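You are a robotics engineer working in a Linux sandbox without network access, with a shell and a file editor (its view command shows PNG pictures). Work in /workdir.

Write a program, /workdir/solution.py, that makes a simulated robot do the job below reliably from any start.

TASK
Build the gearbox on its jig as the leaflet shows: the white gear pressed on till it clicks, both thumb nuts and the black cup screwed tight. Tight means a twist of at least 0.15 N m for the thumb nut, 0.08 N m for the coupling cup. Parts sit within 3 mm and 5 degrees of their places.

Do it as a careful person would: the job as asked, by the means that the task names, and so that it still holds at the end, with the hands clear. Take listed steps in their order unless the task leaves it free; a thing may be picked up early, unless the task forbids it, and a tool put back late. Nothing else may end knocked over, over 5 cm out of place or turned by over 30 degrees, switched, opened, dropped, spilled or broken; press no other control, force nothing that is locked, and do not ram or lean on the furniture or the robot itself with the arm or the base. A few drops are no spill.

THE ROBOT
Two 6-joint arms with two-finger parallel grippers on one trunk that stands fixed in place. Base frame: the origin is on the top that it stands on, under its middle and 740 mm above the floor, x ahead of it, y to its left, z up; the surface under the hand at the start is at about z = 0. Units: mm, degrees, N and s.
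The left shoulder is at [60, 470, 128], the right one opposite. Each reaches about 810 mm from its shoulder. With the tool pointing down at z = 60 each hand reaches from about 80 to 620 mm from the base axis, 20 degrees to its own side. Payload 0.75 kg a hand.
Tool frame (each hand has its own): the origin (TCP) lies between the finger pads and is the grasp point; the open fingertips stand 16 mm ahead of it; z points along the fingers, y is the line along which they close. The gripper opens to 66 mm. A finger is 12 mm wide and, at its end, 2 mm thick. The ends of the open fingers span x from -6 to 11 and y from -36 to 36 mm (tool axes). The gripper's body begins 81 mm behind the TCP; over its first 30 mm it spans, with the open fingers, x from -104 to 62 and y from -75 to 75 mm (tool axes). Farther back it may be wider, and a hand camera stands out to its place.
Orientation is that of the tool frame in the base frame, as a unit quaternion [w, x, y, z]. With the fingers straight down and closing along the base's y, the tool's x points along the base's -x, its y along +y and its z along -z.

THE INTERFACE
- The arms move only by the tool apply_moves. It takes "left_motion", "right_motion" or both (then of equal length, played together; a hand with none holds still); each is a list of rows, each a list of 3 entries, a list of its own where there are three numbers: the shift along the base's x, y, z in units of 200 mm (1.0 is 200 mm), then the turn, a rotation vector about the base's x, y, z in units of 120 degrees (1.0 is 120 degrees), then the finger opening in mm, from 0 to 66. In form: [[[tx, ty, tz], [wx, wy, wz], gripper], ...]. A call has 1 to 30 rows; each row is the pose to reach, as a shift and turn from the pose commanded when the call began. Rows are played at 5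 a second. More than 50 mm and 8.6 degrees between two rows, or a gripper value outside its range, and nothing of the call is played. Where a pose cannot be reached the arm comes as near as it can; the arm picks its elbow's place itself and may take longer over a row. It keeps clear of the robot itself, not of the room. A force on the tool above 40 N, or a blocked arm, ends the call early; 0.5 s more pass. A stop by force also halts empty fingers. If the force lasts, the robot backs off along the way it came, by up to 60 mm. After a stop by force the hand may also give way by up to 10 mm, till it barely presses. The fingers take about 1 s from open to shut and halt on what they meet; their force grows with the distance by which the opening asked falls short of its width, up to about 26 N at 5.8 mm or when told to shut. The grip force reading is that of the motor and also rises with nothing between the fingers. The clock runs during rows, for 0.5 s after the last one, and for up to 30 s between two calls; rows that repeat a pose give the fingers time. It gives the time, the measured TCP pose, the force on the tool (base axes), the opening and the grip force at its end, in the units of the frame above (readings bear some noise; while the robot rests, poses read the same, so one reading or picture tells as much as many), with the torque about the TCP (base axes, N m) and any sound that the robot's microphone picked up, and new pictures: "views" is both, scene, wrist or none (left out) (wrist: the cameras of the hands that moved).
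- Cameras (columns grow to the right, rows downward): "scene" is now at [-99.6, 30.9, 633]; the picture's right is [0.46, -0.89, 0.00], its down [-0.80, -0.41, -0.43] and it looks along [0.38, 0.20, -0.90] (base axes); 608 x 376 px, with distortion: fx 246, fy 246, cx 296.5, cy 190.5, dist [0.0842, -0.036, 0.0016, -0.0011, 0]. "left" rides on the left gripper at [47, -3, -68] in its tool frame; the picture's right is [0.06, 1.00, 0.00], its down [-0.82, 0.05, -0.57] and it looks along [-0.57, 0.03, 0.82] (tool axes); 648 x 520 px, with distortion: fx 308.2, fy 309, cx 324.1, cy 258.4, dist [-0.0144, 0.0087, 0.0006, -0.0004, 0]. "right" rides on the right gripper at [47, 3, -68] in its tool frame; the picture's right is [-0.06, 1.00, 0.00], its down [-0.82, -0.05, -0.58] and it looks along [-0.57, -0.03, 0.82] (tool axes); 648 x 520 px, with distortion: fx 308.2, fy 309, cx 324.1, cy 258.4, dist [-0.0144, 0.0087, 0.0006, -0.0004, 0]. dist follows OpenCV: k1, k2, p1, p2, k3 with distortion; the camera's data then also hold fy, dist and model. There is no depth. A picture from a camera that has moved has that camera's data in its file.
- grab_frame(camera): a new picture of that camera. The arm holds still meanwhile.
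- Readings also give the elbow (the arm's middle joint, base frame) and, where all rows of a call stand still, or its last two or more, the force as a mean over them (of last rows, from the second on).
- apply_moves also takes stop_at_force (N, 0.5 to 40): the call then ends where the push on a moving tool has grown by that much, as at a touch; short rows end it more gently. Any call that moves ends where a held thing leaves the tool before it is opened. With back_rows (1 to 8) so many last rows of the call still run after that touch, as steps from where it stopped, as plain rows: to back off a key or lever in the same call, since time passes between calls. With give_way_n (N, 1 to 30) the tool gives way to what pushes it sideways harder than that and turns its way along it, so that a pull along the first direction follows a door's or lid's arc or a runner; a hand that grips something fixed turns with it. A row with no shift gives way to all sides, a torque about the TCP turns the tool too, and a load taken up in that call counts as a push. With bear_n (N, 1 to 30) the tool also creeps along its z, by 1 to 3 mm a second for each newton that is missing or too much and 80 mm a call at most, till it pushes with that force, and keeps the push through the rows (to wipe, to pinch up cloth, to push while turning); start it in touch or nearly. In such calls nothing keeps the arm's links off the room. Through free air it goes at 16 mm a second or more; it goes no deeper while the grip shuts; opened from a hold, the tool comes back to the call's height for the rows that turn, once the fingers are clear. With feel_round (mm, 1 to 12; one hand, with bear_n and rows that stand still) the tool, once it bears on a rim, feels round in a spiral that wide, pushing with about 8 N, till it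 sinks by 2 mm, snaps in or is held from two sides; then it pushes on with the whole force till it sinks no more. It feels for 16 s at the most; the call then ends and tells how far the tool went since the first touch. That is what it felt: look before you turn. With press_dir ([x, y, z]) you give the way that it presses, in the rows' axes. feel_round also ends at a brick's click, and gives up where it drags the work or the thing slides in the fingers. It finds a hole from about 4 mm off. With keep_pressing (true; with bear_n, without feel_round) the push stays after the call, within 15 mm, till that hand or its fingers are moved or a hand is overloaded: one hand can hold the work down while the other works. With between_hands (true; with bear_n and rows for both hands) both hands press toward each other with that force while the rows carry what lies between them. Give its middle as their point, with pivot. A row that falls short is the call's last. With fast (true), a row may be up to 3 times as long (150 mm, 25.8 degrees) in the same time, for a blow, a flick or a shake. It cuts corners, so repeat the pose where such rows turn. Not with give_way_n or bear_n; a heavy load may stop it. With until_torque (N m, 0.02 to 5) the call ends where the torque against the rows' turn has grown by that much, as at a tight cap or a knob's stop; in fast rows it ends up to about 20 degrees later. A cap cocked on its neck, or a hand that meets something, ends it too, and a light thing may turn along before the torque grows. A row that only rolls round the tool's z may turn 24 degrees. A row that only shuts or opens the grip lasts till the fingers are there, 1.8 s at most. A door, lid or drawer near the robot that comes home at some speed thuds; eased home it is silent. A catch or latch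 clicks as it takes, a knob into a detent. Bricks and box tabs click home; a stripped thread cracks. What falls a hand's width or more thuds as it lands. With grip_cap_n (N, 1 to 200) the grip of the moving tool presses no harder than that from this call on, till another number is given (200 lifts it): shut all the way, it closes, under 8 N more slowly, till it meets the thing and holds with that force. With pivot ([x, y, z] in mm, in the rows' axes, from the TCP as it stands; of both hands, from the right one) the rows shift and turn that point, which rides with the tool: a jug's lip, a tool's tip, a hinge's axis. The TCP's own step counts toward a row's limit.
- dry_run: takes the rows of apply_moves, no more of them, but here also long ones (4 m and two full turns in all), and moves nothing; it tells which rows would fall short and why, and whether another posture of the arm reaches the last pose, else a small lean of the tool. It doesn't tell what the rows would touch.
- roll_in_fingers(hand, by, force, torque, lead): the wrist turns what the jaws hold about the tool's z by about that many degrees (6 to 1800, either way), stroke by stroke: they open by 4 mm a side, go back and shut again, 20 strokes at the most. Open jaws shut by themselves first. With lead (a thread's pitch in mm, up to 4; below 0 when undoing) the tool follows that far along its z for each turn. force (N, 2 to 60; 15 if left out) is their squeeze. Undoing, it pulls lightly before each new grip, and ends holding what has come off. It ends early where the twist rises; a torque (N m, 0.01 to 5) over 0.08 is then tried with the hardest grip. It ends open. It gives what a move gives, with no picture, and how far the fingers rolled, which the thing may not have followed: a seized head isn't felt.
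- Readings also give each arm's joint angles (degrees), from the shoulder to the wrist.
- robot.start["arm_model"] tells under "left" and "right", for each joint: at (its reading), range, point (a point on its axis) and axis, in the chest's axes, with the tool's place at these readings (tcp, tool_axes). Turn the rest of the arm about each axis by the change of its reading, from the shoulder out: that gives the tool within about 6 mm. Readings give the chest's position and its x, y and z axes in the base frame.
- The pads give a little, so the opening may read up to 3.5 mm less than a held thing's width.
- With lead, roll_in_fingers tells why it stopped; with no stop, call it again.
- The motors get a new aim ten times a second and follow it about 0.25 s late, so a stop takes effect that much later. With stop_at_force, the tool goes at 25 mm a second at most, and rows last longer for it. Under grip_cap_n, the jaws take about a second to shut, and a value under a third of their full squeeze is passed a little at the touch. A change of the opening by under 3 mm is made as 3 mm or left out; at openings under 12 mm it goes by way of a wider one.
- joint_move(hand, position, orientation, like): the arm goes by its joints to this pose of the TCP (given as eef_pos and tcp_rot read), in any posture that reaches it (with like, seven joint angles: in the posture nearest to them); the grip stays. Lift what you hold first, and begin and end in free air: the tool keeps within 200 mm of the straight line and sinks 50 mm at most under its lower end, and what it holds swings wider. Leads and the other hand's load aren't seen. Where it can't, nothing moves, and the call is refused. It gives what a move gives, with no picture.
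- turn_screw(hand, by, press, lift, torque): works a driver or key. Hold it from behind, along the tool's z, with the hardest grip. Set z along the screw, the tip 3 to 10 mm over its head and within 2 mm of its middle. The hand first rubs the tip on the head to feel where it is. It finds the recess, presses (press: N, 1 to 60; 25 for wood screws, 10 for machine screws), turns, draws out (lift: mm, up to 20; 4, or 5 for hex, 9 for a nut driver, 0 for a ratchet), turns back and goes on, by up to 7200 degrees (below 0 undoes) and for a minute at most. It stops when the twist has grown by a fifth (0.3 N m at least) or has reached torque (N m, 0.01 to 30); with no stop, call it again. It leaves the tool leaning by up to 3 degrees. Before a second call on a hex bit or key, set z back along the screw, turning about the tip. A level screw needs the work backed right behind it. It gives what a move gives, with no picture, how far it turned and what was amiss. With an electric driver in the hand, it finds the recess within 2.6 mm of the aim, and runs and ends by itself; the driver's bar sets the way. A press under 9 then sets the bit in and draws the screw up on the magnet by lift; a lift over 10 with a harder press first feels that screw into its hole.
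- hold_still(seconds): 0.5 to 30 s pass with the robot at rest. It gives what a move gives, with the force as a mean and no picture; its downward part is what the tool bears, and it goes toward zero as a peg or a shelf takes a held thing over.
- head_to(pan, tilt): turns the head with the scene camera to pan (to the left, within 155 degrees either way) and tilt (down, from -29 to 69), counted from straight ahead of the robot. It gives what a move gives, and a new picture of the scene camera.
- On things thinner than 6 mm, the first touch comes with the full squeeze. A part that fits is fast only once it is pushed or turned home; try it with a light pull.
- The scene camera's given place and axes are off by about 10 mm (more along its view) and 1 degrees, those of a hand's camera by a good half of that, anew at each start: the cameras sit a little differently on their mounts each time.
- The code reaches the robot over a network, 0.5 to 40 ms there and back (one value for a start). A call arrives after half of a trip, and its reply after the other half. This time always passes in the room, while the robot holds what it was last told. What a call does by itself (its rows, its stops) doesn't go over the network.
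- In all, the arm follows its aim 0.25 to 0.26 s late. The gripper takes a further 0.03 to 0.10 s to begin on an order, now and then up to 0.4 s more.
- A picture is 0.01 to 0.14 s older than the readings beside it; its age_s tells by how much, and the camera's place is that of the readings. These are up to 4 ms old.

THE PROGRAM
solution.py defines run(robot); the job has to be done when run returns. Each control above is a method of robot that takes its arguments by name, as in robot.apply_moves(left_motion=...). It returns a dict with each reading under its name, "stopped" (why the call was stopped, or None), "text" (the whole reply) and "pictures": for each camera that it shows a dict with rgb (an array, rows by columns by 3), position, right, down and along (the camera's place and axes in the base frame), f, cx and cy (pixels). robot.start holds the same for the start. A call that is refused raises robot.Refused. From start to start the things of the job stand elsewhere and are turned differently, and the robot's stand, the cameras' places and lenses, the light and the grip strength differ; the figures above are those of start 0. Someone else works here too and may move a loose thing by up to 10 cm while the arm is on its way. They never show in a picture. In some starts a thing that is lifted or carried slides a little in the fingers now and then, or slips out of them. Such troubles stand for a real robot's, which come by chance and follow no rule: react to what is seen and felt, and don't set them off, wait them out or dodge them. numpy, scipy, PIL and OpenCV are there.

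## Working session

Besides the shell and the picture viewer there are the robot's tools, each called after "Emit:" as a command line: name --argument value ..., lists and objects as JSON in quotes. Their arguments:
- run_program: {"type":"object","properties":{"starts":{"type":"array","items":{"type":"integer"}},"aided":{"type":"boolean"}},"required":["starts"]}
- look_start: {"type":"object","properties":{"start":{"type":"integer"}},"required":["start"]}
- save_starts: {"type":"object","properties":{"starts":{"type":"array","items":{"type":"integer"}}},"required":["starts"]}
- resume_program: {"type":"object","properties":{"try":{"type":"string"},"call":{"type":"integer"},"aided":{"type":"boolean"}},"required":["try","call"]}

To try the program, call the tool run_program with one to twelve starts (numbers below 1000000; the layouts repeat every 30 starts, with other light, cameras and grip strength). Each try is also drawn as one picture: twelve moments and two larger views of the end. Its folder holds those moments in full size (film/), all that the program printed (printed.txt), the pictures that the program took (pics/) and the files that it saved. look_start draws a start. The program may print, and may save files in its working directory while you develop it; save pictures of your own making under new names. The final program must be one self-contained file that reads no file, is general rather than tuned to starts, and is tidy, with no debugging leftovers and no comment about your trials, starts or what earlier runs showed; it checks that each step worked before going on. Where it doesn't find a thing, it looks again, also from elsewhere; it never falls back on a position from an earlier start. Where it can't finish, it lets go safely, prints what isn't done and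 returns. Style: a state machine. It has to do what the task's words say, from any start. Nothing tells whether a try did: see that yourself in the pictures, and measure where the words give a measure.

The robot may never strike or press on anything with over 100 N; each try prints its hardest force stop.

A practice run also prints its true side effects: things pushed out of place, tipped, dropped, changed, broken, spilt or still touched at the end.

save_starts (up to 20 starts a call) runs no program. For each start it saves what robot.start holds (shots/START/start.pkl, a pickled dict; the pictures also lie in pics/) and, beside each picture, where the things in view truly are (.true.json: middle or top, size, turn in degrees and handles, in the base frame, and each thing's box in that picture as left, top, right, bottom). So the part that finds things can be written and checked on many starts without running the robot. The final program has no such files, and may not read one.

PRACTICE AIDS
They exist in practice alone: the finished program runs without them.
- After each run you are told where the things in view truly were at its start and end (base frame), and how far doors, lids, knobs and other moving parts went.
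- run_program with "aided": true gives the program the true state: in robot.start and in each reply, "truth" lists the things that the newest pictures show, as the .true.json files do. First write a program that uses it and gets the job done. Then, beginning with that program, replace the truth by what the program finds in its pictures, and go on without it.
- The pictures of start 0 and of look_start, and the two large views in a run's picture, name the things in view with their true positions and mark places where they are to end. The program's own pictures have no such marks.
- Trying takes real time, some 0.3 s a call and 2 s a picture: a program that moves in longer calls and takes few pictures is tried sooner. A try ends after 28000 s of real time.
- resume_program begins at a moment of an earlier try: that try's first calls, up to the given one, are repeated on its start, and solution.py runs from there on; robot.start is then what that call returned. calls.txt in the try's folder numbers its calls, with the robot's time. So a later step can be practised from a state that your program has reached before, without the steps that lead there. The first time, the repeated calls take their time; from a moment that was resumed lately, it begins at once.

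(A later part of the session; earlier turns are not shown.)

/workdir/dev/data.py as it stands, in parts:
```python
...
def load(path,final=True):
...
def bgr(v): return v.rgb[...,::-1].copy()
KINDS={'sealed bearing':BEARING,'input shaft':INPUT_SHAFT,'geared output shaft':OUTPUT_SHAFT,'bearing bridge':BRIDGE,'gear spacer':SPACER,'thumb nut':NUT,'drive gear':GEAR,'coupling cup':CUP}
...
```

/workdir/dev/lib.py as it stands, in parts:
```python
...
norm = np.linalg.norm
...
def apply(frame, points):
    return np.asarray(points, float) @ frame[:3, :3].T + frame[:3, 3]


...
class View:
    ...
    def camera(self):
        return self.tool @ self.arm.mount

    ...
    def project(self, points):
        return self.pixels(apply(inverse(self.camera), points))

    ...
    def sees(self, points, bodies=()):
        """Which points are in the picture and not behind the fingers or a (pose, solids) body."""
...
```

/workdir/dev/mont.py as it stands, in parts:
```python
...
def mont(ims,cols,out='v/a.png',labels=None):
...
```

```bash
cd /workdir && cat src/40_arm.py
```

```text
# ---------------------------------------------------------------- the arms

SHOULDERS = {"left": np.array([60.0, 470.0, 128.0]), "right": np.array([60.0, -470.0, 128.0])}
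JOINT_AXES = np.eye(3)[[2, 1, 1, 2, 1, 2]]
LINKS = np.array([(0, 0, 0), (59.55, 0, 300), (0, 0, 200), (0, 0, 100), (0, 0, 199.75), (0, 0, 0)])
MIRRORED = JOINT_AXES[:, 2] > 0
FRICTION = np.array([0.15, 0.5, 0.38, 0.2, 0.25, 0.2])
TREMOR = np.array([0.25, 0.8, -0.7, 0.35, 0.45, 0.6])
STIFFNESS = np.array([0.75, 4.6, 4.0, 0.18, 0.65, 0.18])
OPEN = 66.0


def forward(side, joints):
    rotation, position = np.eye(3), SHOULDERS[side]
    for axis, link, angle in zip(JOINT_AXES, LINKS, joints):
        rotation = rotation @ turn(axis * angle)
        position = position + rotation @ link
    return pose(position, rotation)


def wrist_offset(side, tool):
    return tool[:3, 3] - LINKS[4, 2] * tool[:3, 2] - SHOULDERS[side]


def backward(side, tool):
    """Joint angles for a tool pose, with the elbow up."""
    wrist = wrist_offset(side, tool)
    upper, fore, span = norm(LINKS[1]), LINKS[2, 2] + LINKS[3, 2], norm(wrist)
    crook = np.arctan2(LINKS[1, 0], LINKS[1, 2])
    at_shoulder = np.arccos(np.clip((upper**2 + span**2 - fore**2) / (2 * upper * span), -1, 1))
    at_elbow = np.arccos(np.clip((upper**2 + fore**2 - span**2) / (2 * upper * fore), -1, 1))
    shoulder, elbow = np.degrees([np.arctan2(norm(wrist[:2]), wrist[2]) - at_shoulder - crook,
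                                  np.pi - at_elbow + crook])
    forearm = turn(heading(wrist) * UP) @ turn((0, shoulder + elbow, 0))
    hand = Rotation.from_matrix(forearm.T @ tool[:3, :3]).as_euler("ZYZ", degrees=True)
    return np.array([heading(wrist), shoulder, elbow, *hand])


def finer_joints(side, tool, angles):
    """The joint angles that best fit both rounded readings, of the tool and of the joints."""
    angles = np.delete(angles, 2) * np.where(MIRRORED & (side == "left"), -1, 1)

    def misses(joints):
        return np.r_[gap_between(tool, forward(side, joints)), joints - angles]
    miss, slopes = jacobian(misses, angles)
    return angles - np.linalg.lstsq(slopes, miss, rcond=None)[0]


def sag(joints):
    """How far each joint rests beyond its command under the arm's weight."""
    upper, fore = np.sin(np.radians([joints[1] + 11, joints[1] + joints[2]]))
    return np.array([0, 0.55 * upper + 0.3 * fore, 0.85 * fore, 0, 0, 0])


class Arm:
    """One arm. Poses are true ones: the readings are corrected by what its camera has seen."""

    def __init__(self, robot, side):
        self.robot, self.side = robot, side
        self.base, self.offsets = np.eye(4), np.zeros(6)
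        self.read(robot.start)
        self.command = self.joints - sag(self.joints)
        self.opening = OPEN
        picture = robot.start["pictures"][side]
        axes = np.column_stack([picture[name] for name in ("right", "down", "along")])
        camera = pose(picture["position"], Rotation.from_matrix(axes).as_matrix())
        self.mount = self.given_mount = inverse(forward(side, self.joints)) @ camera

    def read(self, reply):
        self.reply = reply
        w, x, y, z = reply[self.side + "_tcp_rot"]
        tool = pose(reply[self.side + "_eef_pos"], Rotation.from_quat([x, y, z, w]).as_matrix())
        self.joints = finer_joints(self.side, tool, reply[self.side + "_joint angles"])
        self.gap = reply[self.side + "_finger_gap"]
        self.force = np.array(reply[self.side + "_wrist_force"])

    def tool_at(self, joints):
        return self.base @ forward(self.side, joints + self.offsets)

    def joints_for(self, tool):
        return backward(self.side, inverse(self.base) @ tool) - self.offsets

    @property
    def tool(self):
        return self.tool_at(self.joints)

    def reaches(self, tool):
        joints = self.joints_for(tool)
        return (norm(wrist_offset(self.side, inverse(self.base) @ tool)) < 592
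                and joints[1] < 67 and joints[2] < 172 and abs(joints[3]) < 100
                and 15 < joints[4] < 122 and abs(joints[5]) < 168)

    def play(self, commands, opening=None, **options):
        """Sends joint commands as rows of tool poses."""
        self.opening = self.opening if opening is None else opening
        start = forward(self.side, self.command)
        rows = []
        for command in commands:
            tool = forward(self.side, command)
            rows.append([((tool[:3, 3] - start[:3, 3]) / 200).tolist(),
                         (turn_vector(tool[:3, :3] @ start[:3, :3].T) / 120).tolist(),
                         float(self.opening)])
        self.read(self.robot.apply_moves(**{self.side + "_motion": rows}, **options))
        self.command = self.joints - sag(self.joints) if self.reply["stopped"] else np.array(commands[-1])
        LOG.append(dict(side=self.side, cmd=self.command, q=self.joints, tool=self.tool, reply={k: v for k, v in self.reply.items() if k != "pictures"}))  #DBG

    def stance(self, tool):
        """A pose as bearing and distance from the shoulder, height, yaw and lean."""
        offset = tool[:3, 3] - SHOULDERS[self.side]
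        lean = swing(-UP, tool[:3, 2])
        joints = self.joints_for(tool)
        near = joints[0] - joints[5] - joints[3] * np.cos(np.radians(joints[4]))
        yaw = near + wrap(heading(-turn(-lean) @ tool[:3, 0]) - near)
        return np.array([heading(offset), norm(offset[:2]), offset[2], yaw, *lean])

    def way(self, start, end, count):
        """Poses from start to end, in an arc round the shoulder and within the wrist's range."""
        stances = np.linspace(self.stance(start), self.stance(end), count + 1)[1:]
        return [pose(SHOULDERS[self.side] + s[1] * direction(s[0]) + s[2] * UP,
                     pointing_down(s[3], s[4:])) for s in stances]

    def move(self, *goals, step=35.0, opening=None, rest=0, **options):
        """Goes through these poses, leading each joint by its sag and friction."""
        commands, tool, joints = [self.command], self.tool, self.joints
        lead = (self.command - joints + sag(joints)).clip(-FRICTION, FRICTION)
        for goal in goals:
            count = int(np.ceil(max(norm(goal[:3, 3] - tool[:3, 3]) / step,
                                    norm((self.stance(goal) - self.stance(tool))[3:]) / 7.5, 1)))
            for tool in self.way(tool, goal, count):
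                previous, joints = joints, self.joints_for(tool)
                lead = (lead + 8 * (joints - previous) * FRICTION).clip(-FRICTION, FRICTION)
                commands += self.within_limits(commands[-1], joints - sag(joints) + lead)
        last, end = commands[-2:]
        commands[-1:] = [last + share * (end - last) for share in (0.6, 0.88, 1)]
        commands = commands[1:] + commands[-1:] * rest
        for first in range(0, len(commands), 22):
            self.play(commands[first:first + 22], opening, **options)
            if self.reply["stopped"]:
                return False
        return True

    def within_limits(self, start, end):
        """The commands after start up to end, each no farther than a row may go."""
        change = inverse(forward(self.side, start)) @ forward(self.side, end)
        count = int(max(norm(change[:3, 3]) / 48, norm(turn_vector(change[:3, :3])) / 8.3)) + 1
        return list(np.linspace(start, end, count + 1)[1:])

    def settle(self, goal, within=1.0, point=(0, 0, TIP), twist=1.0, tries=8):
        """Comes to the goal with a dying tremor, which leaves the joints clear of their friction."""
        wanted = self.joints_for(goal)
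        centre = wanted - sag(wanted)
        tremor = [centre + TREMOR * size for size in (1, 1, -0.8, -0.8, 0.6, 0.6, -0.4, 0)]
        for attempt in range(tries):
            self.play(self.within_limits(self.command, tremor[0]) + tremor[1:])
            if self.reply["stopped"]:
                return False
            self.command = centre + (0.5 if attempt else 0.8) * (self.joints - wanted)
            miss = apply(self.tool, point) - apply(goal, point)
            if max(norm(miss[:2]), abs(miss[2])) < within and abs(gap_between(goal, self.tool)[5]) < twist:
                return True
        return False

    def yielding(self, joints, force, point):
        """How far the joints give way when a point of the tool bears down with this force."""
        slopes = jacobian(lambda q: apply(self.tool_at(q), point), joints)[1]
        return -force * np.degrees(slopes[2]) / 1000 / STIFFNESS

    def bear(self, goal, force, point=(0, 0, TIP), rows=8, tremor=1.0):
        """Goes toward the goal and bears down there, trembling so that nothing sticks."""
        wanted = self.joints_for(goal)
        end = wanted - sag(wanted) + self.yielding(wanted, force, point)
        ramp = [*np.linspace(self.command, end, rows + 1)[1:], end, end, end]
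        sizes = [1] * rows + [0.8, 0.4, 0]
        self.play([command + (FRICTION + 0.2) * tremor * size * (-1) ** k
                   for k, (command, size) in enumerate(zip(ramp, sizes))])

    def grip(self, opening, **options):
        self.play([self.command], opening, **options)

    def look(self):
        self.play([self.command], views="wrist")
        VIEWS.append(dict(side=self.side, pic=self.reply["pictures"][self.side], q=self.joints, gap=self.gap, truth=self.reply.get("truth"), call=len(LOG), tag=TAG[0], cal=(self.base, self.offsets, self.mount)))  #DBG
        return View(self, self.reply["pictures"][self.side], self.joints, self.gap)


class Calibration:
    """Finds an arm's joint offsets, its camera's mount and the jig's pose from pictures."""

    SPREAD = np.array([2.5] * 5 + [5.0] * 3 + [0.5] * 3 + [100.0, 100.0, 20.0])

    def __init__(self, arm, jig):
        self.arm, self.first_jig, self.jig = arm, jig, jig
        self.x = np.zeros(14)
        self.sights, self.fingers = [], None

    def unpack(self, x):
        return (np.array([0, *x[:5]]), nudged(self.arm.given_mount)(x[5:11]),
                self.first_jig @ flat_pose(*x[11:]))

    def add_fingers(self, views):
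        """Fits the open fingers, which stand still in the picture while all else changes."""
        blend = View(self.arm, {"rgb": np.median([v.rgb for v in views], axis=0).astype(np.uint8),
                                "f": 1, "cx": 0, "cy": 0}, views[0].joints, views[0].gap)
        blend.focal, blend.centre, blend.distortion = views[0].focal, views[0].centre, views[0].distortion
        camera, mounted, span = blend.camera, nudged(self.arm.given_mount), np.arange(-13, 13.1, 1.0)
        fit = Fit(blend, lambda eye: finger_outline(blend.gap), lambda x: camera @ inverse(mounted(x)),
                  self.SPREAD[5:11], (9, 6, 4, 2.5, 1.5), grid(span, span, span),
                  shown=lambda points, bodies: np.ones(len(points), bool))
        if fit.support > 0.7:
            self.fingers = fit
            self.x[5:11] = fit.x
            self.solve()
        return fit.support > 0.7

    def add_jig(self, view):
        """Uses this view if the jig is clearly seen in it."""
        fit = fit_jig(view, self.jig, 6 if len(self.sights) > 3 else 24)
        if fit.support < 0.55 or fit.share < 0.4:
            return False
        self.add_sight(fit)
        return True

    def add_sight(self, fit):
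        self.sights.append(fit)
        self.solve()

    def misses(self, x):
        offsets, mount, jig = self.unpack(x)
        seen = [(fit, inverse(forward(self.arm.side, fit.view.joints + offsets) @ mount) @ jig)
                for fit in self.sights]
        if self.fingers:
            seen.append((self.fingers, inverse(mount)))
        return np.concatenate([
            ((fit.view.pixels(apply(frame, fit.matches[0])) - fit.matches[1]) * fit.matches[2]).sum(1)
            for fit, frame in seen])

    def solve(self):
        prior = np.diag(1 / self.SPREAD**2)
        for width in (100, 100, 3, 1, 1):
            misses, slopes = jacobian(self.misses, self.x)
            weighted = slopes.T * (0.3 / (1 + (misses / width) ** 2))
            self.x = self.x - np.linalg.solve(weighted @ slopes + prior, weighted @ misses + prior @ self.x)
        self.arm.offsets, self.arm.mount, self.jig = self.unpack(self.x)
        self.miss = np.median(abs(self.misses(self.x)))
```

```bash
cd /workdir && cat dev/exp_common.py dev/exp_two.py dev/exp4.py dev/exp5.py
```

```text
KINDS={'sealed bearing':BEARING,'input shaft':INPUT_SHAFT,'geared output shaft':OUTPUT_SHAFT,'bearing bridge':BRIDGE,'gear spacer':SPACER,'thumb nut':NUT,'drive gear':GEAR,'coupling cup':CUP}
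OUT=open('out.txt','w');STATES={}
def say(*a): print(f'[{len(LOG)+X.first}]',*[round(float(x),2) if isinstance(x,float) else x for x in a],file=OUT,flush=True)
class X: first=0
def begin(robot,state=None):
    X.robot=robot
    if state:
        s=pickle.load(open(state[0],'rb'))['states'][state[1]];X.first=state[1]
        class Fake: start=s['start']
        L=X.L=Arm(Fake,'left');L.robot=robot;L.read(robot.start);X.start=s['start']
        L.offsets,L.mount,L.command,L.opening=s['arm'];X.jig,X.parts,X.placed,X.held=s['jig'],s['parts'],s['placed'],s['held'];return
    X.start=robot.start
    L=X.L=Arm(robot,'left');R=Arm(robot,'right');truth=robot.start['truth']
    R.move(shifted(R.tool,[0,0,20]),pose((330,-470,260),pointing_down(0)))
    views=[];TAG[0]='survey'
    for p,yaw,lean in [((330,380,320),-90,0),((320,200,320),-90,0),((400,250,270),0,0)]:
        L.move(pose(p,pointing_down(yaw,lean_toward(yaw,lean))));views.append(L.look())
    f=find_jig(views);cal=Calibration(L,flat_pose(*f.pose[:2,3],heading(f.pose[:3,0])));ok=cal.add_fingers(views);cal.add_sight(f)
    TAG[0]='jig';oks=[]
    for yaw,lean,side,dist in((40,-5,0,220),(0,14,-8,210),(-40,-10,10,215),(-90,8,0,200),(-90,-8,-10,240),(-130,14,8,225),(-170,0,0,215)):
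        Rm=pointing_down(yaw,lean_toward(yaw,lean)+lean_toward(yaw+90,side))
        L.move(pose(apply(cal.jig,(0,0,20))-Rm@(L.mount[:3,3]+dist*np.array([-.25,0,.97])),Rm))
        views.append(L.look());oks.append(cal.add_jig(views[-1]))
    ok=cal.add_fingers(views)
    say('cal',ok,np.array(oks)*1,cal.miss,cal.x)
    s=[t for t in truth if t['name']=='input shaft'][0]['centre'];W=cal.jig@pose((75-s[0],225-s[1],0));X.jig=cal.jig
    X.parts=[(t['name'],W@flat_pose(*t['centre'][:2],t['yaw']+90,t['foot_top_z'][0])) for t in truth if t['name'] in KINDS];X.placed=[];X.held=None
    mark('calibrated')
def mark(name):
    L=X.L;say('MARK',name)
    STATES[len(LOG)+X.first]=dict(start=X.start,arm=(L.offsets,L.mount,L.command.copy(),L.opening),jig=X.jig,parts=list(X.parts),placed=list(X.placed),held=X.held)
def finish():
    L=X.L;X.robot.start=X.start;dump(X.robot,cal=(X.jig,L.offsets,L.mount),states=STATES,first=X.first)
def at_height(T,z):
    T=T.copy();T[2,3]=max(z,T[2,3]);return T
def travel(T,z=135,**k):
    X.L.move(at_height(X.L.tool,z),at_height(T,z),T,**k)
def special(name,**k):
    L=X.L;r=getattr(X.robot,name)(**k);L.read(r);LOG.append(dict(side='left',cmd=L.command,q=L.joints,tool=L.tool,reply={a:b for a,b in r.items() if a!='pictures'}));L.command=L.joints-sag(L.joints);return r
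def bodies(): return [(X.jig,JIG_SOLIDS)]+[(P,KINDS[n].solids) for n,P in X.placed]
def pick(name,**opts):
    L=X.L;kind=KINDS[name];i=[k for k,(n,P) in enumerate(X.parts) if n==name][0];P=X.parts.pop(i)[1];p=P[:3,3]
    opening=min(kind.width+16,66);b=heading(p-SHOULDERS['left'])
    def room(yaw):
        tips=[p+s*(opening/2+3)*direction(yaw+90) for s in(1,-1)]
        return min(min(min(norm((t-Q[:3,3])[:2])-KINDS[n].radius for n,Q in X.parts+[('gear spacer',pose((0,0,0)))]),max(abs(apply(inverse(X.jig),t))[:2]-(38,96)),25) for t in tips)-abs(yaw-b)*.02
    yaw=max(b+np.arange(-90,91,15),key=room)
    if kind is BRIDGE:
        yaw=heading(P[:3,1])+180
        if abs(wrap(yaw-b))>160: yaw+=180
    Rm=pointing_down(yaw);TAG[0]='close '+name
    def grasp(P): return pose(P[:3,3]+UP*kind.tips_at-Rm@(kind.held_at,0,TIP),Rm)
    travel(shifted(grasp(P),UP*(kind.height-kind.tips_at+25)),opening=66)
    f=fit_part(L.look(),kind,P,[4,4,10],bodies=bodies());P=f.pose;G=grasp(P);say('pick',name,p,yaw,f.x,f.support)
    L.move(shifted(G,UP*(kind.height-kind.tips_at+6)),opening=opening,rest=2)
    L.settle(shifted(G,UP*(kind.height-kind.tips_at+4)),2.0)
    if kind.height-kind.tips_at>7: L.move(shifted(G,UP*3),step=8)
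    ok=L.settle(G,0.7);say(' settled',ok,gap_between(G,L.tool));before=L.tool
    L.grip(0,**opts);L.grip(0);say(' gap',L.gap,L.reply['left_finger_force'],gap_between(before,L.tool))
    held=inverse(L.tool)@P;held[1,3]=0
    L.move(shifted(L.tool,UP*25),step=8)
    X.held=(name,held);see_held()
def see_held():
    L=X.L;name,held=X.held;kind=KINDS[name];TAG[0]='held '+name;v=L.look()
    f=fit_part(v,kind,L.tool@held,[2,1,5,1,1,3],L.tool@pose((PAD_X,0,TIP-4)));X.held=(name,inverse(L.tool)@f.pose)
    VIEWS[-1]['held']=(name,held,X.held[1]);VIEWS[-1]['placed']=list(X.placed)
    say(' held',f.x,f.error,f.support,f.share,X.held[1][:3,3],X.held[1][:3,2]);return v
def dip(depth,lead=0.5):
    L=X.L;r=norm((L.tool[:3,3]-SHOULDERS['left'])[:2]);c=L.command.copy();e=np.eye(6)[1]
    c[1]=L.joints[1]-sag(L.joints)[1]+lead
    L.play([c+e*np.degrees(d/r) for d in np.linspace(0,depth,int(depth*1.2)+2)])
def rel(seat):
    return gap_between(seat,X.L.tool@X.held[1])
def tool_for(seat,h,yaw=-90):
    name,held=X.held
    if KINDS[name] is BRIDGE: return shifted(seat,UP*h)@inverse(held)
    Rm=pointing_down(yaw);Rm=turn(swing(Rm@held[:3,2],seat[:3,2]))@Rm
    return pose(apply(seat,(0,0,h))-Rm@held[:3,3],Rm)
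def local_jig(v):
    name,held=X.held
    f=Fit(v,jig_outline,nudged(X.jig),[.7,.7,.4,.15,.15,.2],(3,2,1.5),None,JIG_SOLIDS,bodies()[1:]+[(v.tool@held,KINDS[name].solids)])
    say(' jig',f.x,f.error,f.support,f.count);return f.pose
def approach(y,z,entry,yaw=-90):
    L=X.L;seat=X.jig@pose((0,y,z))
    travel(tool_for(seat,entry+10,yaw),max(135,110+X.held[1][2,3]))
    L.settle(tool_for(seat,entry+5,yaw),2.0)
    return local_jig(see_held())@pose((0,y,z))
def enter(seat,entry,offset=(0,0,0),depth=6,yaw=-90):
    L=X.L;n=len(LOG)
    ok=L.settle(shifted(tool_for(seat,entry+2,yaw),offset),0.3,X.held[1][:3,3],0.25 if 'bridge' in X.held[0] else 1.5)
    say(' over',ok,len(LOG)-n,rel(seat)[:5]-[0,0,entry,0,0],L.force)
    dip(depth);say(' dip ',rel(seat)[:5]-[0,0,entry,0,0],L.force,L.reply['stopped'],sounds())
def sounds():
    t=X.L.reply['text'];return [l for l in t.splitlines() if 'sound' in l.lower() or 'click' in l or 'thud' in l]
def release(seat,up=30):
    L=X.L;name=X.held[0];kind=KINDS[name]
    L.grip(kind.width+7);say(' open',L.gap,rel(seat)[:5],sounds());L.move(shifted(L.tool,UP*up),step=10);X.held=None
    TAG[0]='placed '+name;L.grip(66);v=L.look()
    f=fit_part(v,kind,seat,[2,2,5,3,4,4],bodies=bodies()[1:]);say(' placed',f.x,f.error,f.support)
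    say(' truth',[(t['centre'],t['tilt'],t['foot_top_z']) for t in L.reply['truth'] if t['name']==name and norm(np.subtract(t['centre'],seat[:3,3])[:2])<40])
    VIEWS[-1]['placed']=list(X.placed);VIEWS[-1]['seat']=(name,seat)
    X.placed.append((name,seat));mark(name)
def scribble(aim,pt,force,reach,rows=24,**opts):
    """lateral rosette about aim (xy of point) while bearing down"""
    L=X.L;T=L.tool;T=shifted(T,np.r_[aim[:2]-apply(T,pt)[:2],0]);q=L.joints_for(T)
    J=jacobian(lambda q:apply(L.tool_at(q),pt),q)[1];lever=norm(J[:2],axis=0)
    c=q-sag(q)+L.yielding(q,force,pt)+np.array([0,FRICTION[1],0,0,0,0])*(force>0)
    out=[]
    for k in range(rows):
        s=min(1,(k+1)/(rows*.6));a=k*2*np.pi/5.3;d=np.zeros(6)
        d[0]=np.sin(a)*((reach*s+.8)/lever[0]+FRICTION[0]);d[4]=np.cos(a)*((reach*s+.3)/lever[4]+FRICTION[4]);out.append(c+d)
    L.play([c,c]+out+[c],**opts)
def told(): return [l for l in X.L.reply['text'].splitlines() if ': [' not in l and not l.startswith(('left_','right_','time'))]
def seek(seat,entry,deep,yaw=-90,off=(0,0,0),twist=2,within=.7):
    L=X.L;pt=X.held[1][:3,3];n=len(LOG)
    ok=L.settle(shifted(tool_for(seat,entry+2.5,yaw),off),within,pt,twist);say(' over',ok,len(LOG)-n,rel(seat),L.force)
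    dip(3.5);say(' dip ',rel(seat),L.force)
    for i in range(4):
        if rel(seat)[2]<deep: return True
        inside=rel(seat)[2]<entry-1.5
        scribble(apply(L.tool,pt) if inside else seat[:3,3]+off,pt,0,0 if inside else 1+i*.6,12 if inside else 24,bear_n=1);L.command=L.joints-sag(L.joints)
        say(' scr ',inside,rel(seat),L.force,told())
    return rel(seat)[2]<deep
E6=np.eye(6)[5]
def roll(to,step=23,opening=None,first=0,**opts):
    L=X.L;c=L.command.copy();n=int(abs(to-c[5])/step)+1
    L.play([c]*first+[c+E6*d for d in np.linspace(0,to-c[5],n+1)[1:]],opening,**opts)
    if L.reply['stopped']: L.command=L.joints-sag(L.joints)
def axis_pose(seat,tipz,q6,x=0):
    L=X.L;p=apply(seat,(0,0,tipz+TIP));T=pose(p,pointing_down(-90));q=L.joints_for(T)
    Rm=pointing_down(-90-(q6-q[5]));return pose(p-Rm@(x,0,0),Rm)
def state(seat):
    L=X.L;return apply(inverse(seat)@L.tool,(0,0,TIP)),swing(-UP,L.tool[:3,2])[:2],round(L.joints[5],1),round(L.command[5]-L.joints[5],2),L.force,L.reply['left_moment'][2],L.gap,L.reply['left_finger_force'],told()
def true(name,seat):
    X.L.look();return [(t['centre'],t['yaw'],t['tilt'],t['foot_top_z']) for t in X.L.reply['truth'] if t['name']==name and norm(np.subtract(t['centre'],seat[:3,3])[:2])<40]
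def twist(by,x,step=23,sink=0,**opts):
    L=X.L;T=L.tool;lead=L.command-L.joints;n=int(abs(by)/step)+1
    qs=[L.joints_for(T@pose((x,0,sink*s))@pose(rotation=turn(UP*by*s))@pose((-x,0,0))) for s in np.linspace(0,1,n+1)[1:]]
    L.play([q+lead for q in qs],fast=step>8.5,**opts)
def screw(seat,pitch,torque,name,strokes=12):
    L=X.L;kind=KINDS[name];z=rel(seat)[2]-1;TAG[0]='screw'
    for k in range(strokes):
        if k:
            L.grip(kind.width+7);twist(-155-L.joints[5],3)
            if L.reply['stopped']: say('  back',*state(seat))
            L.settle(axis_pose(seat,max(z,0)+kind.tips_at,-155,3),1.2,twist=5);L.grip(0)
        a=L.joints[5];twist(155-a,3,sink=pitch*(155-a)/360,until_torque=torque);z-=pitch*(L.joints[5]-a)/360;say('  roll',*state(seat));stop=L.reply['stopped']
        say(z,true(name,seat))
        if stop: break
    if L.joints[5]>120: L.grip(kind.width+7);twist(-90,3);L.grip(0)
    for i in range(8):
        twist(4,3,8);say('  fine',*state(seat)[2:])
    say(true(name,seat))
    L.grip(kind.width+7);L.move(shifted(L.tool,UP*45),step=8);L.grip(66);X.held=None;X.placed.append((name,seat));TAG[0]='placed '+name;L.look();mark(name)
def hold_pose(c,pitch,rollang,short=0,side=0):
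    b=heading(c-SHOULDERS['right'])+side
    Rm=turn(b*UP)@turn((0,90+pitch,0))@turn(UP*rollang)
    return pose(c-short*direction(b)-Rm@(4,0,TIP),Rm)
def dry(robot,L,R,lp,rp):
    def rows(A,ps):
        s=forward(A.side,A.command);return [[((T[:3,3]-s[:3,3])/200).tolist(),(turn_vector(T[:3,:3]@s[:3,:3].T)/120).tolist(),g] for T,g in ps]
    k={}
    if lp: k['left_motion']=rows(L,lp)
    if rp: k['right_motion']=rows(R,rp)
    try: return robot.dry_run(**k)
    except robot.Refused as e: return {'text':'REFUSED '+str(e)}
def jmove(A,q,opening=None):
    cs=A.within_limits(A.command,q-sag(q));n=int(max(abs(q-A.command))/5)+1
    cs=list(np.linspace(A.command,q-sag(q),max(n,int(len(cs)*1.5))+1)[1:])
    for i in range(0,len(cs),20):
        A.play(cs[i:i+20],opening)
    say(A.side,q,A.joints,[l for l in A.reply['text'].splitlines() if ': [' not in l and not l.startswith(('left_','right_','time'))])
def rtold(A): return [l for l in A.reply['text'].splitlines() if ': [' not in l and not l.startswith(('left_','right_','time'))]
def calibrate_right(robot):
    class Fake: start=X.start
    R=X.R=Arm(Fake,'right');R.robot=robot;R.read(X.L.reply);R.command=R.joints-sag(R.joints)
    b=heading(X.jig[:3,3]-SHOULDERS['right']);views=[];TAG[0]='rcal'
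    for yaw,lean,side,dist in((0,28,0,430),(60,42,25,340),(-20,30,15,270),(-60,42,-25,340),(-110,45,10,260),(-160,65,0,330),(-160,58,0,220)):
        Rm=pointing_down(b+yaw,lean_toward(b+side,lean))
        T=pose(apply(X.jig,(0,0,20))-Rm@(R.mount[:3,3]+dist*np.array([-.25,0,.97])),Rm);R.move(T);views.append(R.look());say(T[:3,3],R.joints_for(T),R.joints,rtold(R))
    return R,views
def hold_pose(c,pitch,side,short):
    b=heading(c-apply(X.R.base,SHOULDERS['right']))+side
    Rm=pointing_down(b+180,lean_toward(b,90-pitch))
    return pose(c-short*direction(b)-Rm@(4,0,TIP),Rm)
def right_from(robot,f):
    class Fake: start=X.start
    R=X.R=Arm(Fake,'right');R.robot=robot;R.read(X.L.reply);R.command=R.joints-sag(R.joints)
    R.base,R.offsets,R.mount=pickle.load(open(f,'rb'));return R
def rstate(c):
    R=X.R;R.read(LOG[-1]['reply']);return apply(R.tool,(4,0,TIP))-c,round(90-norm(swing(-UP,R.tool[:3,2])),1),R.joints,R.force,R.gap,rtold(R)
def run(robot):
    try:
        begin(robot,('/workdir/runs/020_start23/log.pkl',489));L=X.L;L.command=L.joints-sag(L.joints)
        X.parts.append(('sealed bearing',pose((304,501.5,0))));X.placed.pop(-2)
        pick('sealed bearing');seat=approach(OUTPUT_Y+.5,54,16);seek(seat,16,10);seek(seat,4,2.5);release(seat,35)
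        pick('gear spacer');seat=approach(INPUT_Y+.5,62,27)
        L.settle(tool_for(seat,29),.7,X.held[1][:3,3],2);dip(6);say(rel(seat));seek(seat,11,5);release(seat,35)
        pick('drive gear');seat=approach(INPUT_Y+.5,70,19);mark('hover')
        L.settle(tool_for(seat,21),.7,X.held[1][:3,3],2);dip(6);say(rel(seat))
        L.settle(tool_for(seat,7),.7,X.held[1][:3,3],2);mark('gear on')
        for f in(3,15,22,26,30,34):
            L.bear(tool_for(seat,2),f,X.held[1][:3,3]);say(f,rel(seat),L.force,told());c=sounds();say(true('drive gear',seat))
            if c: break
        see_held();L.bear(tool_for(seat,1),0,X.held[1][:3,3]);say(true('drive gear',seat))
        release(seat,35)
        pick('coupling cup');seat=approach(INPUT_Y+.5,79,10);mark('hover')
        seek(seat,10,5);say(true('coupling cup',seat));screw(seat,1.25,.1,'coupling cup',7)
    finally: finish()
def run(robot):
    try:
        begin(robot,('/workdir/runs/023_start23/log.pkl',678));L=X.L;L.command=L.joints-sag(L.joints);R=right_from(robot,'/workdir/dev/right23.pkl')
        seat=X.placed[-1][1];TAG[0]='hold';t=true('coupling cup',seat);say(t)
        if not t: return
        L.move(axis_pose(seat,90,0,3))
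        c=apply(seat,(0,0,-3.5));T=hold_pose(c,20,4,10);say(R.joints_for(T))
        R.move(shifted(hold_pose(c,30,10,80),UP*90));say(*rstate(c))
        R.move(shifted(hold_pose(c,20,4,40),UP*25),step=10);say(*rstate(c));v=R.look()
        f=Fit(v,jig_outline,nudged(X.jig),[3,3,3,.3,.3,.3],(6,4,3,2,1.5),None,JIG_SOLIDS,bodies()[1:]);say('jig',f.x,f.support,f.error)
        c=apply(f.pose@inverse(X.jig),c)
        for s in(25,18,14,10,8,6):
            R.settle(hold_pose(c,20,4,s),2,tries=3);say(s,*rstate(c))
        R.look();R.grip(0,grip_cap_n=15);say(*rstate(c));R.look();say(true('drive gear',seat),true('coupling cup',seat))
        X.held=('coupling cup',pose((3,0,25),np.diag([1.,-1,-1])));CUP.tips_at=16
        L.grip(28);L.move(axis_pose(seat,40,-155,3));L.settle(axis_pose(seat,20,-155,3),1);L.grip(0);X.held[1][2,3]=31.5
        screw(seat,1.25,.1,'coupling cup',7);say(*rstate(c));R.look();say(true('drive gear',seat))
    finally: finish()
```

```bash
cd /workdir && cat dev/exp_survey.py dev/data.py dev/show.py dev/txt.py dev/dbg.py dev/build.py dev/layouts.py dev/mont.py dev/showheld.py; ls runs | head -100 | tr '\n' ' '; df -h . | tail -1
```

```text
SURVEY=[((330,570,320),-90,0),((330,380,320),-90,0),((320,200,320),-90,0),((320,20,270),-90,12),((330,-70,190),-90,22),
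        ((400,30,200),0,10),((420,250,270),0,0),((420,480,270),0,0),((230,340,270),-170,0),((200,60,260),-170,0)]
def run(robot):
    L=Arm(robot,'left');R=Arm(robot,'right')
    truth=robot.start['truth']
    try:
        R.move(shifted(R.tool,[0,0,20]),pose((330,-470,260),pointing_down(0)))
        views=[];TAG[0]='survey'
        for p,yaw,lean in SURVEY:
            T=pose(p,pointing_down(yaw,lean_toward(yaw,lean)))
            if not L.reaches(T): print('unreach',p)
            L.move(T);views.append(L.look())
        t0=time.process_time()
        f=find_jig(views);J=flat_pose(*f.pose[:2,3],heading(f.pose[:3,0]))
        cal=Calibration(L,J);ok=cal.add_fingers(views);cal.add_sight(f)
        TAG[0]='jig';oks=[]
        for yaw,lean,side,dist in((-170,0,0,215),(-130,14,8,225),(-90,-8,-10,240),(-90,8,0,200),(-40,-10,10,215),(0,14,-8,210),(40,-5,0,220)):
            Rm=pointing_down(yaw,lean_toward(yaw,lean)+lean_toward(yaw+90,side))
            L.move(pose(apply(cal.jig,(0,0,20))-Rm@(L.mount[:3,3]+dist*np.array([-.25,0,.97])),Rm))
            oks.append(cal.add_jig(L.look()))
        oks+=[cal.add_jig(v) for v in views if v is not f.view]
        print(ok,np.array(oks)*1,round(cal.miss,2),cal.jig[:2,3],round(heading(cal.jig[:3,0]),2),round(time.process_time()-t0,1))
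        s=[t for t in truth if t['name']=='input shaft'][0]['centre'];W=cal.jig@pose((75-s[0],225-s[1],0))
        L.move(shifted(L.tool,[0,0,20]))
        for t in sorted(truth[:12],key=lambda t:t['centre'][1]):
            if not any(k in t['name'] for k in('bearing','shaft','nut','gear ','drive','cup')): continue
            p=apply(W,t['centre']);b=heading(p-SHOULDERS['left']);TAG[0]=t['name']
            lean=lean_toward(0,18) if p[0]>430 else np.zeros(3)
            yaw=b if norm((p-SHOULDERS['left'])[:2])>230 else b+150
            Rm=pointing_down(yaw,lean);T=pose(p-Rm@(10,0,75),Rm)
            if not L.reaches(shifted(T,[0,0,50])) or p[0]>500: continue
            a=L.tool.copy();a[2,3]=135;c=T.copy();c[2,3]=135
            L.move(a,c,T);L.look()
        robot.head_to(pan=150,tilt=-20)
    finally:
        dump(robot,cal=(cal.jig,L.offsets,L.mount) if 'cal' in dir() else None)
import pickle,glob,sys,os
sys.path.insert(0,'/workdir/dev')
from lib import *
from mont import mont
class FakeRobot:
    def __init__(s,start): s.start=start
def load(path,final=True):
    d=pickle.load(open(path if path.endswith('.pkl') else f'/workdir/runs/{path}/log.pkl','rb'))
    arms={}
    for side in('left','right'):
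        arms[side]=Arm(FakeRobot(d['start']),side)
    if d.get('cal') is not None:
        d['jig'],arms['left'].offsets,arms['left'].mount=d['cal']
    vs=[]
    for v in d['views']:
        p=dict(v['pic']);p['rgb']=cv2.imdecode(p['png'],1)
        arm=arms[v['side']]
        if not final or v['side']=='right':
            arm=Arm(FakeRobot(d['start']),v['side']);arm.base,arm.offsets,arm.mount=v['cal']
        w=View(arm,p,v['q'],v['gap']);w.tag=v['tag'];w.truth=v['truth'];w.call=v['call'];w.extra=v
        vs.append(w)
    d['V']=vs;d['arms']=arms
    tr=d['start'].get('truth')
    if tr and 'jig' in d:
        s=[t for t in tr if t['name']=='input shaft'][0]['centre'];d['W']=d['jig']@pose((75-s[0],225-s[1],0))
    return d
def bgr(v): return v.rgb[...,::-1].copy()
KINDS={'sealed bearing':BEARING,'input shaft':INPUT_SHAFT,'geared output shaft':OUTPUT_SHAFT,'bearing bridge':BRIDGE,'gear spacer':SPACER,'thumb nut':NUT,'drive gear':GEAR,'coupling cup':CUP}
def draw(v,o,P,half=60,sc=4,hits=None,c=None):
    px=v.project(apply(P,o[:,:3]));c=(px.min(0)+px.max(0))/2 if c is None else c
    M=np.array([[sc,0,half*sc-c[0]*sc],[0,sc,half*sc-c[1]*sc]]);im=cv2.warpAffine(bgr(v),M,(int(2*half*sc),)*2,flags=cv2.INTER_CUBIC)
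    for k,q in enumerate(px): cv2.circle(im,tuple(np.round((M@[*q,1])*8).astype(int)),8,(0,255,0) if hits is None or hits[k] else (0,0,255),-1,cv2.LINE_AA,3)
    return im[::-1,::-1].copy()
def drawfit(f,half=60,sc=3): return draw(f.view,f.outline,f.pose,half,sc,f.hits)
import sys;sys.path.insert(0,'dev')
from data import *
# show.py run cols scale [crop x0,y0,x1,y1 or -] idx/tags...
d=load(sys.argv[1]);cols=int(sys.argv[2]);sc=float(sys.argv[3]);ims=[];lab=[]
for k,v in enumerate(d['V']):
    if any((a.isdigit() and int(a)==v.call+d.get('first',0)) or (not a.isdigit() and a in v.tag) for a in sys.argv[5:]):
        im=bgr(v)
        if sys.argv[4]!='-': x0,y0,x1,y1=map(int,sys.argv[4].split(','));im=im[y0:y1,x0:x1]
        ims.append(cv2.resize(im[::-1,::-1],None,fx=sc,fy=sc,interpolation=cv2.INTER_AREA if sc<1 else cv2.INTER_CUBIC));lab.append(f"{v.call+d.get('first',0)} {v.tag}")
mont(ims,cols,'v/a.png',lab)
import sys,pickle;sys.path.insert(0,'dev')
from lib import *
d=pickle.load(open(f'runs/{sys.argv[1]}/log.pkl','rb'));f=d.get('first',0)
for c in range(int(sys.argv[2]),int(sys.argv[3])+1):
    l=d['log'][c-f-1];r=l['reply'];s=l['side']
    print(c,r['time'],'cmd-q+sag',l['cmd']-l['q']+sag(l['q']),'tool',l['tool'][:3,3],'F',r[s+'_wrist_force'],'M',r[s+'_moment'],r[s+'_finger_gap'],r[s+'_finger_force'],r['stopped'] or '')
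    if len(sys.argv)>4: print(r['text'],list(r))
import pickle, time
LOG, VIEWS, TAG = [], [], ['']
np.set_printoptions(precision=2, suppress=True, linewidth=170)
def dump(robot, **extra):
    for v in VIEWS:
        if 'rgb' in v['pic']:
            v['pic'] = dict(v['pic']); v['pic']['png'] = cv2.imencode('.png', v['pic'].pop('rgb'))[1]
    pickle.dump(dict(log=LOG, views=VIEWS, start=robot.start, **extra), open('log.pkl', 'wb'))
import sys,glob,re
# usage: build.py [exp file | final]
arg=sys.argv[1] if len(sys.argv)>1 else None
parts=[open(f).read().rstrip('\n') for f in sorted(glob.glob('/workdir/src/*.py'))]
s='\n\n\n'.join(parts)+'\n'
lib=s+'\n'+open('/workdir/dev/dbg.py').read()
open('/workdir/dev/lib.py','w').write(lib)
if arg=='final':
    s=''.join(l for l in s.splitlines(True) if '#DBG' not in l);open('/workdir/solution.py','w').write(s)
elif arg: open('/workdir/solution.py','w').write(lib+'\n'+'\n'.join(open(a).read() for a in sys.argv[1:]))
compile(open('/workdir/solution.py').read(),'solution.py','exec')
import sys,json;sys.path.insert(0,'/workdir/dev')
from data import *
SH={'sealed bearing':'b','input shaft':'in','geared output shaft':'out','bearing bridge':'BR','gear spacer':'sp','thumb nut':'nut','drive gear':'gear','coupling cup':'cup'}
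def layout(i):
    T={}
    for f in glob.glob(f'/workdir/shots/{i}/**/*.true.json',recursive=True):
        j=json.load(open(f));j=j['things'] if isinstance(j,dict) else j
        for t in j: T[(t['name'],tuple(t['centre']))]=t
    return list(T.values())
if __name__=='__main__':
  for i in range(30):
    T=[t for t in layout(i) if t['name'] in SH]
    s=[t for t in T if t['name']=='input shaft'][0]['centre']
    print(i,len(T),int(s[1]-225),[(SH[t['name']],int(t['centre'][0]),int(t['centre'][1]),int(r),int(norm(np.subtract(t['centre'][:2],(60,-470))))) for t in T for r in[norm(np.subtract(t['centre'][:2],(60,470)))] if r>585 or r<185])
import sys,cv2,numpy as np
def mont(ims,cols,out='v/a.png',labels=None):
    h=max(i.shape[0] for i in ims);w=max(i.shape[1] for i in ims)
    rows=-(-len(ims)//cols);g=np.zeros((rows*h,cols*w,3),np.uint8)
    for k,i in enumerate(ims):
        if i.ndim==2:i=cv2.cvtColor(i,cv2.COLOR_GRAY2BGR)
        g[k//cols*h:k//cols*h+i.shape[0],k%cols*w:k%cols*w+i.shape[1]]=i
        if labels: 
            cv2.putText(g,str(labels[k]),(k%cols*w+3,k//cols*h+14),0,.45,(0,0,0),3);cv2.putText(g,str(labels[k]),(k%cols*w+3,k//cols*h+14),0,.45,(0,255,255),1)
    cv2.imwrite(out,g)
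if __name__=='__main__':
    import argparse,os
    a=argparse.ArgumentParser();a.add_argument('f',nargs='+');a.add_argument('-c',type=int,default=2);a.add_argument('-r',action='store_true');a.add_argument('-s',type=float,default=1);a.add_argument('-b',default=None);a.add_argument('-o',default='v/a.png')
    a=a.parse_args();ims=[]
    for f in a.f:
        i=cv2.imread(f)
        if a.b: x0,y0,x1,y1=map(int,a.b.split(','));i=i[y0:y1,x0:x1]
        if a.r:i=i[::-1,::-1]
        ims.append(cv2.resize(i,None,fx=a.s,fy=a.s,interpolation=cv2.INTER_CUBIC if a.s>1 else cv2.INTER_AREA))
    mont(ims,a.c,a.o,[os.path.basename(f)[:-4] for f in a.f])
import sys;sys.path.insert(0,'dev')
from data import *
d=load(sys.argv[1]);ims=[];lab=[];size=int(sys.argv[3])
for v in d['V']:
    c=v.call+d.get('first',0)
    if 'held' in v.extra and str(c) in sys.argv[4:]:
        n,h0,h=v.extra['held'];k=KINDS[n];P=v.tool@h;o=k.outline(apply(inverse(P),v.camera[:3,3]));o=o[v.sees(apply(P,o[:,:3]),[(P,k.solids)])]
        half=np.ptp(v.project(apply(P,o[:,:3])),axis=0).max()/2+14
        ims.append(draw(v,o,P,half,size/2/half));lab.append(c)
mont(ims,int(sys.argv[2]),'v/a.png',lab)
002_start1 004_start0 005_start0 005_start10 005_start3 005_start7 006_start0 007_start11 007_start12 007_start13 007_start15 007_start16 007_start2 007_start21 007_start28 007_start4 007_start5 007_start8 007_start9 008_start0 008_start1 008_start3 009_start23 010_start23 011_start23 012_start23 013_start0 013_start23 014_start23 015_start23 016_start23 017_start23 018_start23 019_start23 020_start23 021_start23 022_start23 023_start23 024_start0 025_start0 026_start23 027_start23 /dev/vda        252G  2.5G   79G   4% /
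```

```bash
cd /workdir && python dev/show.py 007_start5 3 0.75 - survey && python dev/layouts.py
```

```text
0 12 220 [('nut', 200, 369, 172, 850)]
1 12 220 [('BR', 184, -112, 595, 378), ('nut', 450, -86, 679, 547)]
2 12 120 [('b', 140, 335, 156, 808), ('BR', 288, -193, 701, 358), ('nut', 488, 8, 629, 641), ('gear', 347, -51, 594, 507)]
3 12 270 [('b', 235, 417, 182, 904), ('cup', 520, -46, 691, 625)]
4 12 220 [('BR', 455, -80, 677, 555)]
5 12 220 [('b', 158, 325, 175, 801)]
6 12 220 [('nut', 431, -113, 691, 514)]
7 12 220 [('out', 119, 358, 126, 830), ('BR', 396, -111, 671, 491)]
8 12 220 [('nut', 288, -105, 618, 430)]
9 12 170 [('BR', 184, -175, 656, 320), ('nut', 326, -123, 649, 437), ('gear', 431, -89, 670, 531), ('cup', 297, -193, 704, 364)]
10 12 220 [('sp', 386, -32, 598, 546)]
11 12 220 [('b', 202, 376, 170, 857), ('nut', 385, -62, 623, 521)]
12 12 220 [('gear', 238, -103, 600, 407)]
13 12 120 [('b', 417, -40, 622, 558), ('out', 170, 349, 163, 826), ('BR', 402, -213, 763, 427), ('sp', 342, -92, 628, 471), ('cup', 111, -155, 627, 319)]
14 12 270 [('out', 244, 468, 184, 955), ('nut', 299, -74, 594, 462)]
15 11 220 [('BR', 355, -74, 618, 493)]
16 12 220 [('b', 48, 302, 168, 772), ('BR', 432, -107, 686, 519), ('cup', 499, -88, 709, 581)]
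17 12 220 [('b', 224, 509, 168, 992)]
18 12 220 [('b', 181, 369, 157, 847), ('b', 206, 468, 146, 949), ('sp', 361, -86, 632, 487), ('nut', 418, -46, 628, 554)]
19 12 220 [('b', 236, 466, 176, 952), ('BR', 338, -53, 592, 501)]
20 12 170 [('nut', 283, -190, 696, 357)]
21 12 170 [('out', 72, 333, 137, 803), ('BR', 445, 3, 605, 609), ('sp', 250, -156, 654, 367)]
22 12 220 [('BR', 452, -43, 645, 579)]
23 12 270 []
24 12 120 [('BR', 374, -183, 724, 425), ('sp', 297, -79, 597, 457), ('gear', 175, -205, 684, 288), ('cup', 243, -119, 616, 395)]
25 12 220 [('BR', 465, -83, 685, 560), ('nut', 262, -80, 585, 439), ('nut', 397, -70, 636, 523), ('cup', 407, -9, 591, 577)]
26 12 120 [('b', 345, -47, 590, 510), ('out', 150, 310, 183, 785), ('nut', 491, -192, 789, 512)]
27 12 220 [('BR', 434, -57, 646, 557), ('sp', 318, -72, 600, 474)]
28 12 220 [('b', 223, 405, 175, 890)]
29 12 170 [('BR', 395, -148, 702, 464), ('cup', 462, -112, 707, 538)]
```

View /workdir/v/a.png

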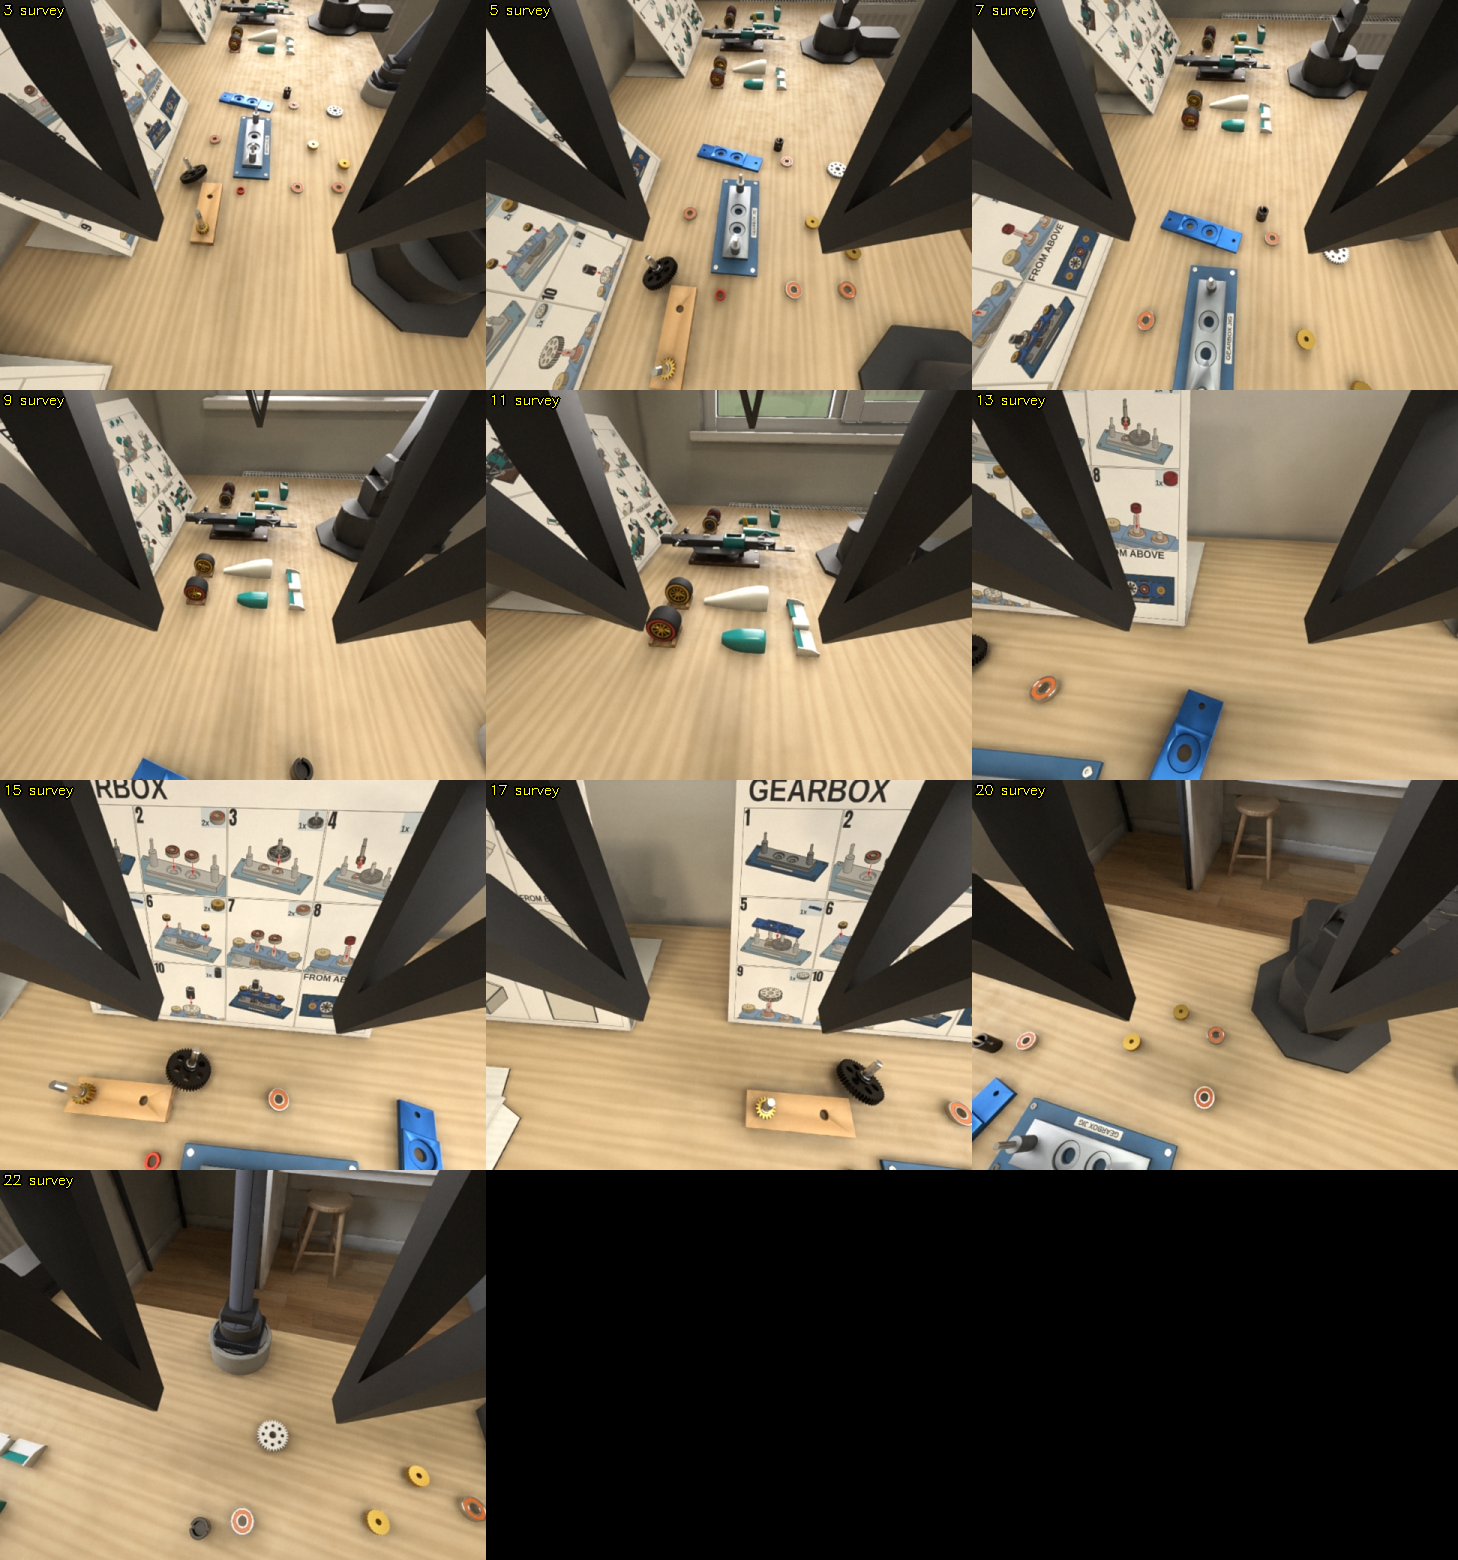

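```bash
cd /workdir && cat > dev/crops2.py <<'E'
import sys;sys.path.insert(0,'dev')
from data import *
S=[2,4,5,8,9,11,12,13,15,16,21,28]
rows=[]
for s in S:
    d=load(f'007_start{s}');ims=[]
    for n,k in KINDS.items():
        t=[t for t in d['start']['truth'] if t['name']==n]
        if not t: ims+= [np.zeros((80,80,3),np.uint8)]*2;continue
        p=apply(d['W'],t[0]['centre'])
        vs=[v for v in d['V'] if v.tag in('survey','jig') and v.sees(p[None]+[[0,0,0],[15,15,0],[-15,-15,0]]).all()]
        vs.sort(key=lambda v:norm(v.camera[:3,3]-p))
        for v in (vs[0],vs[len(vs)//2]):
            c=v.project(p[None])[0];half=max(k.radius,14)*1.7*308/norm(v.camera[:3,3]-p)*(1.6 if 'input' in n else 1);sc=40/half
            ims.append(cv2.warpAffine(bgr(v),np.array([[sc,0,40-c[0]*sc],[0,sc,40-c[1]*sc]]),(80,80),flags=cv2.INTER_CUBIC)[::-1,::-1])
    rows+=ims
mont(rows,16,'v/a.png')
E
python dev/crops2.py
```

```text
(no output)
```

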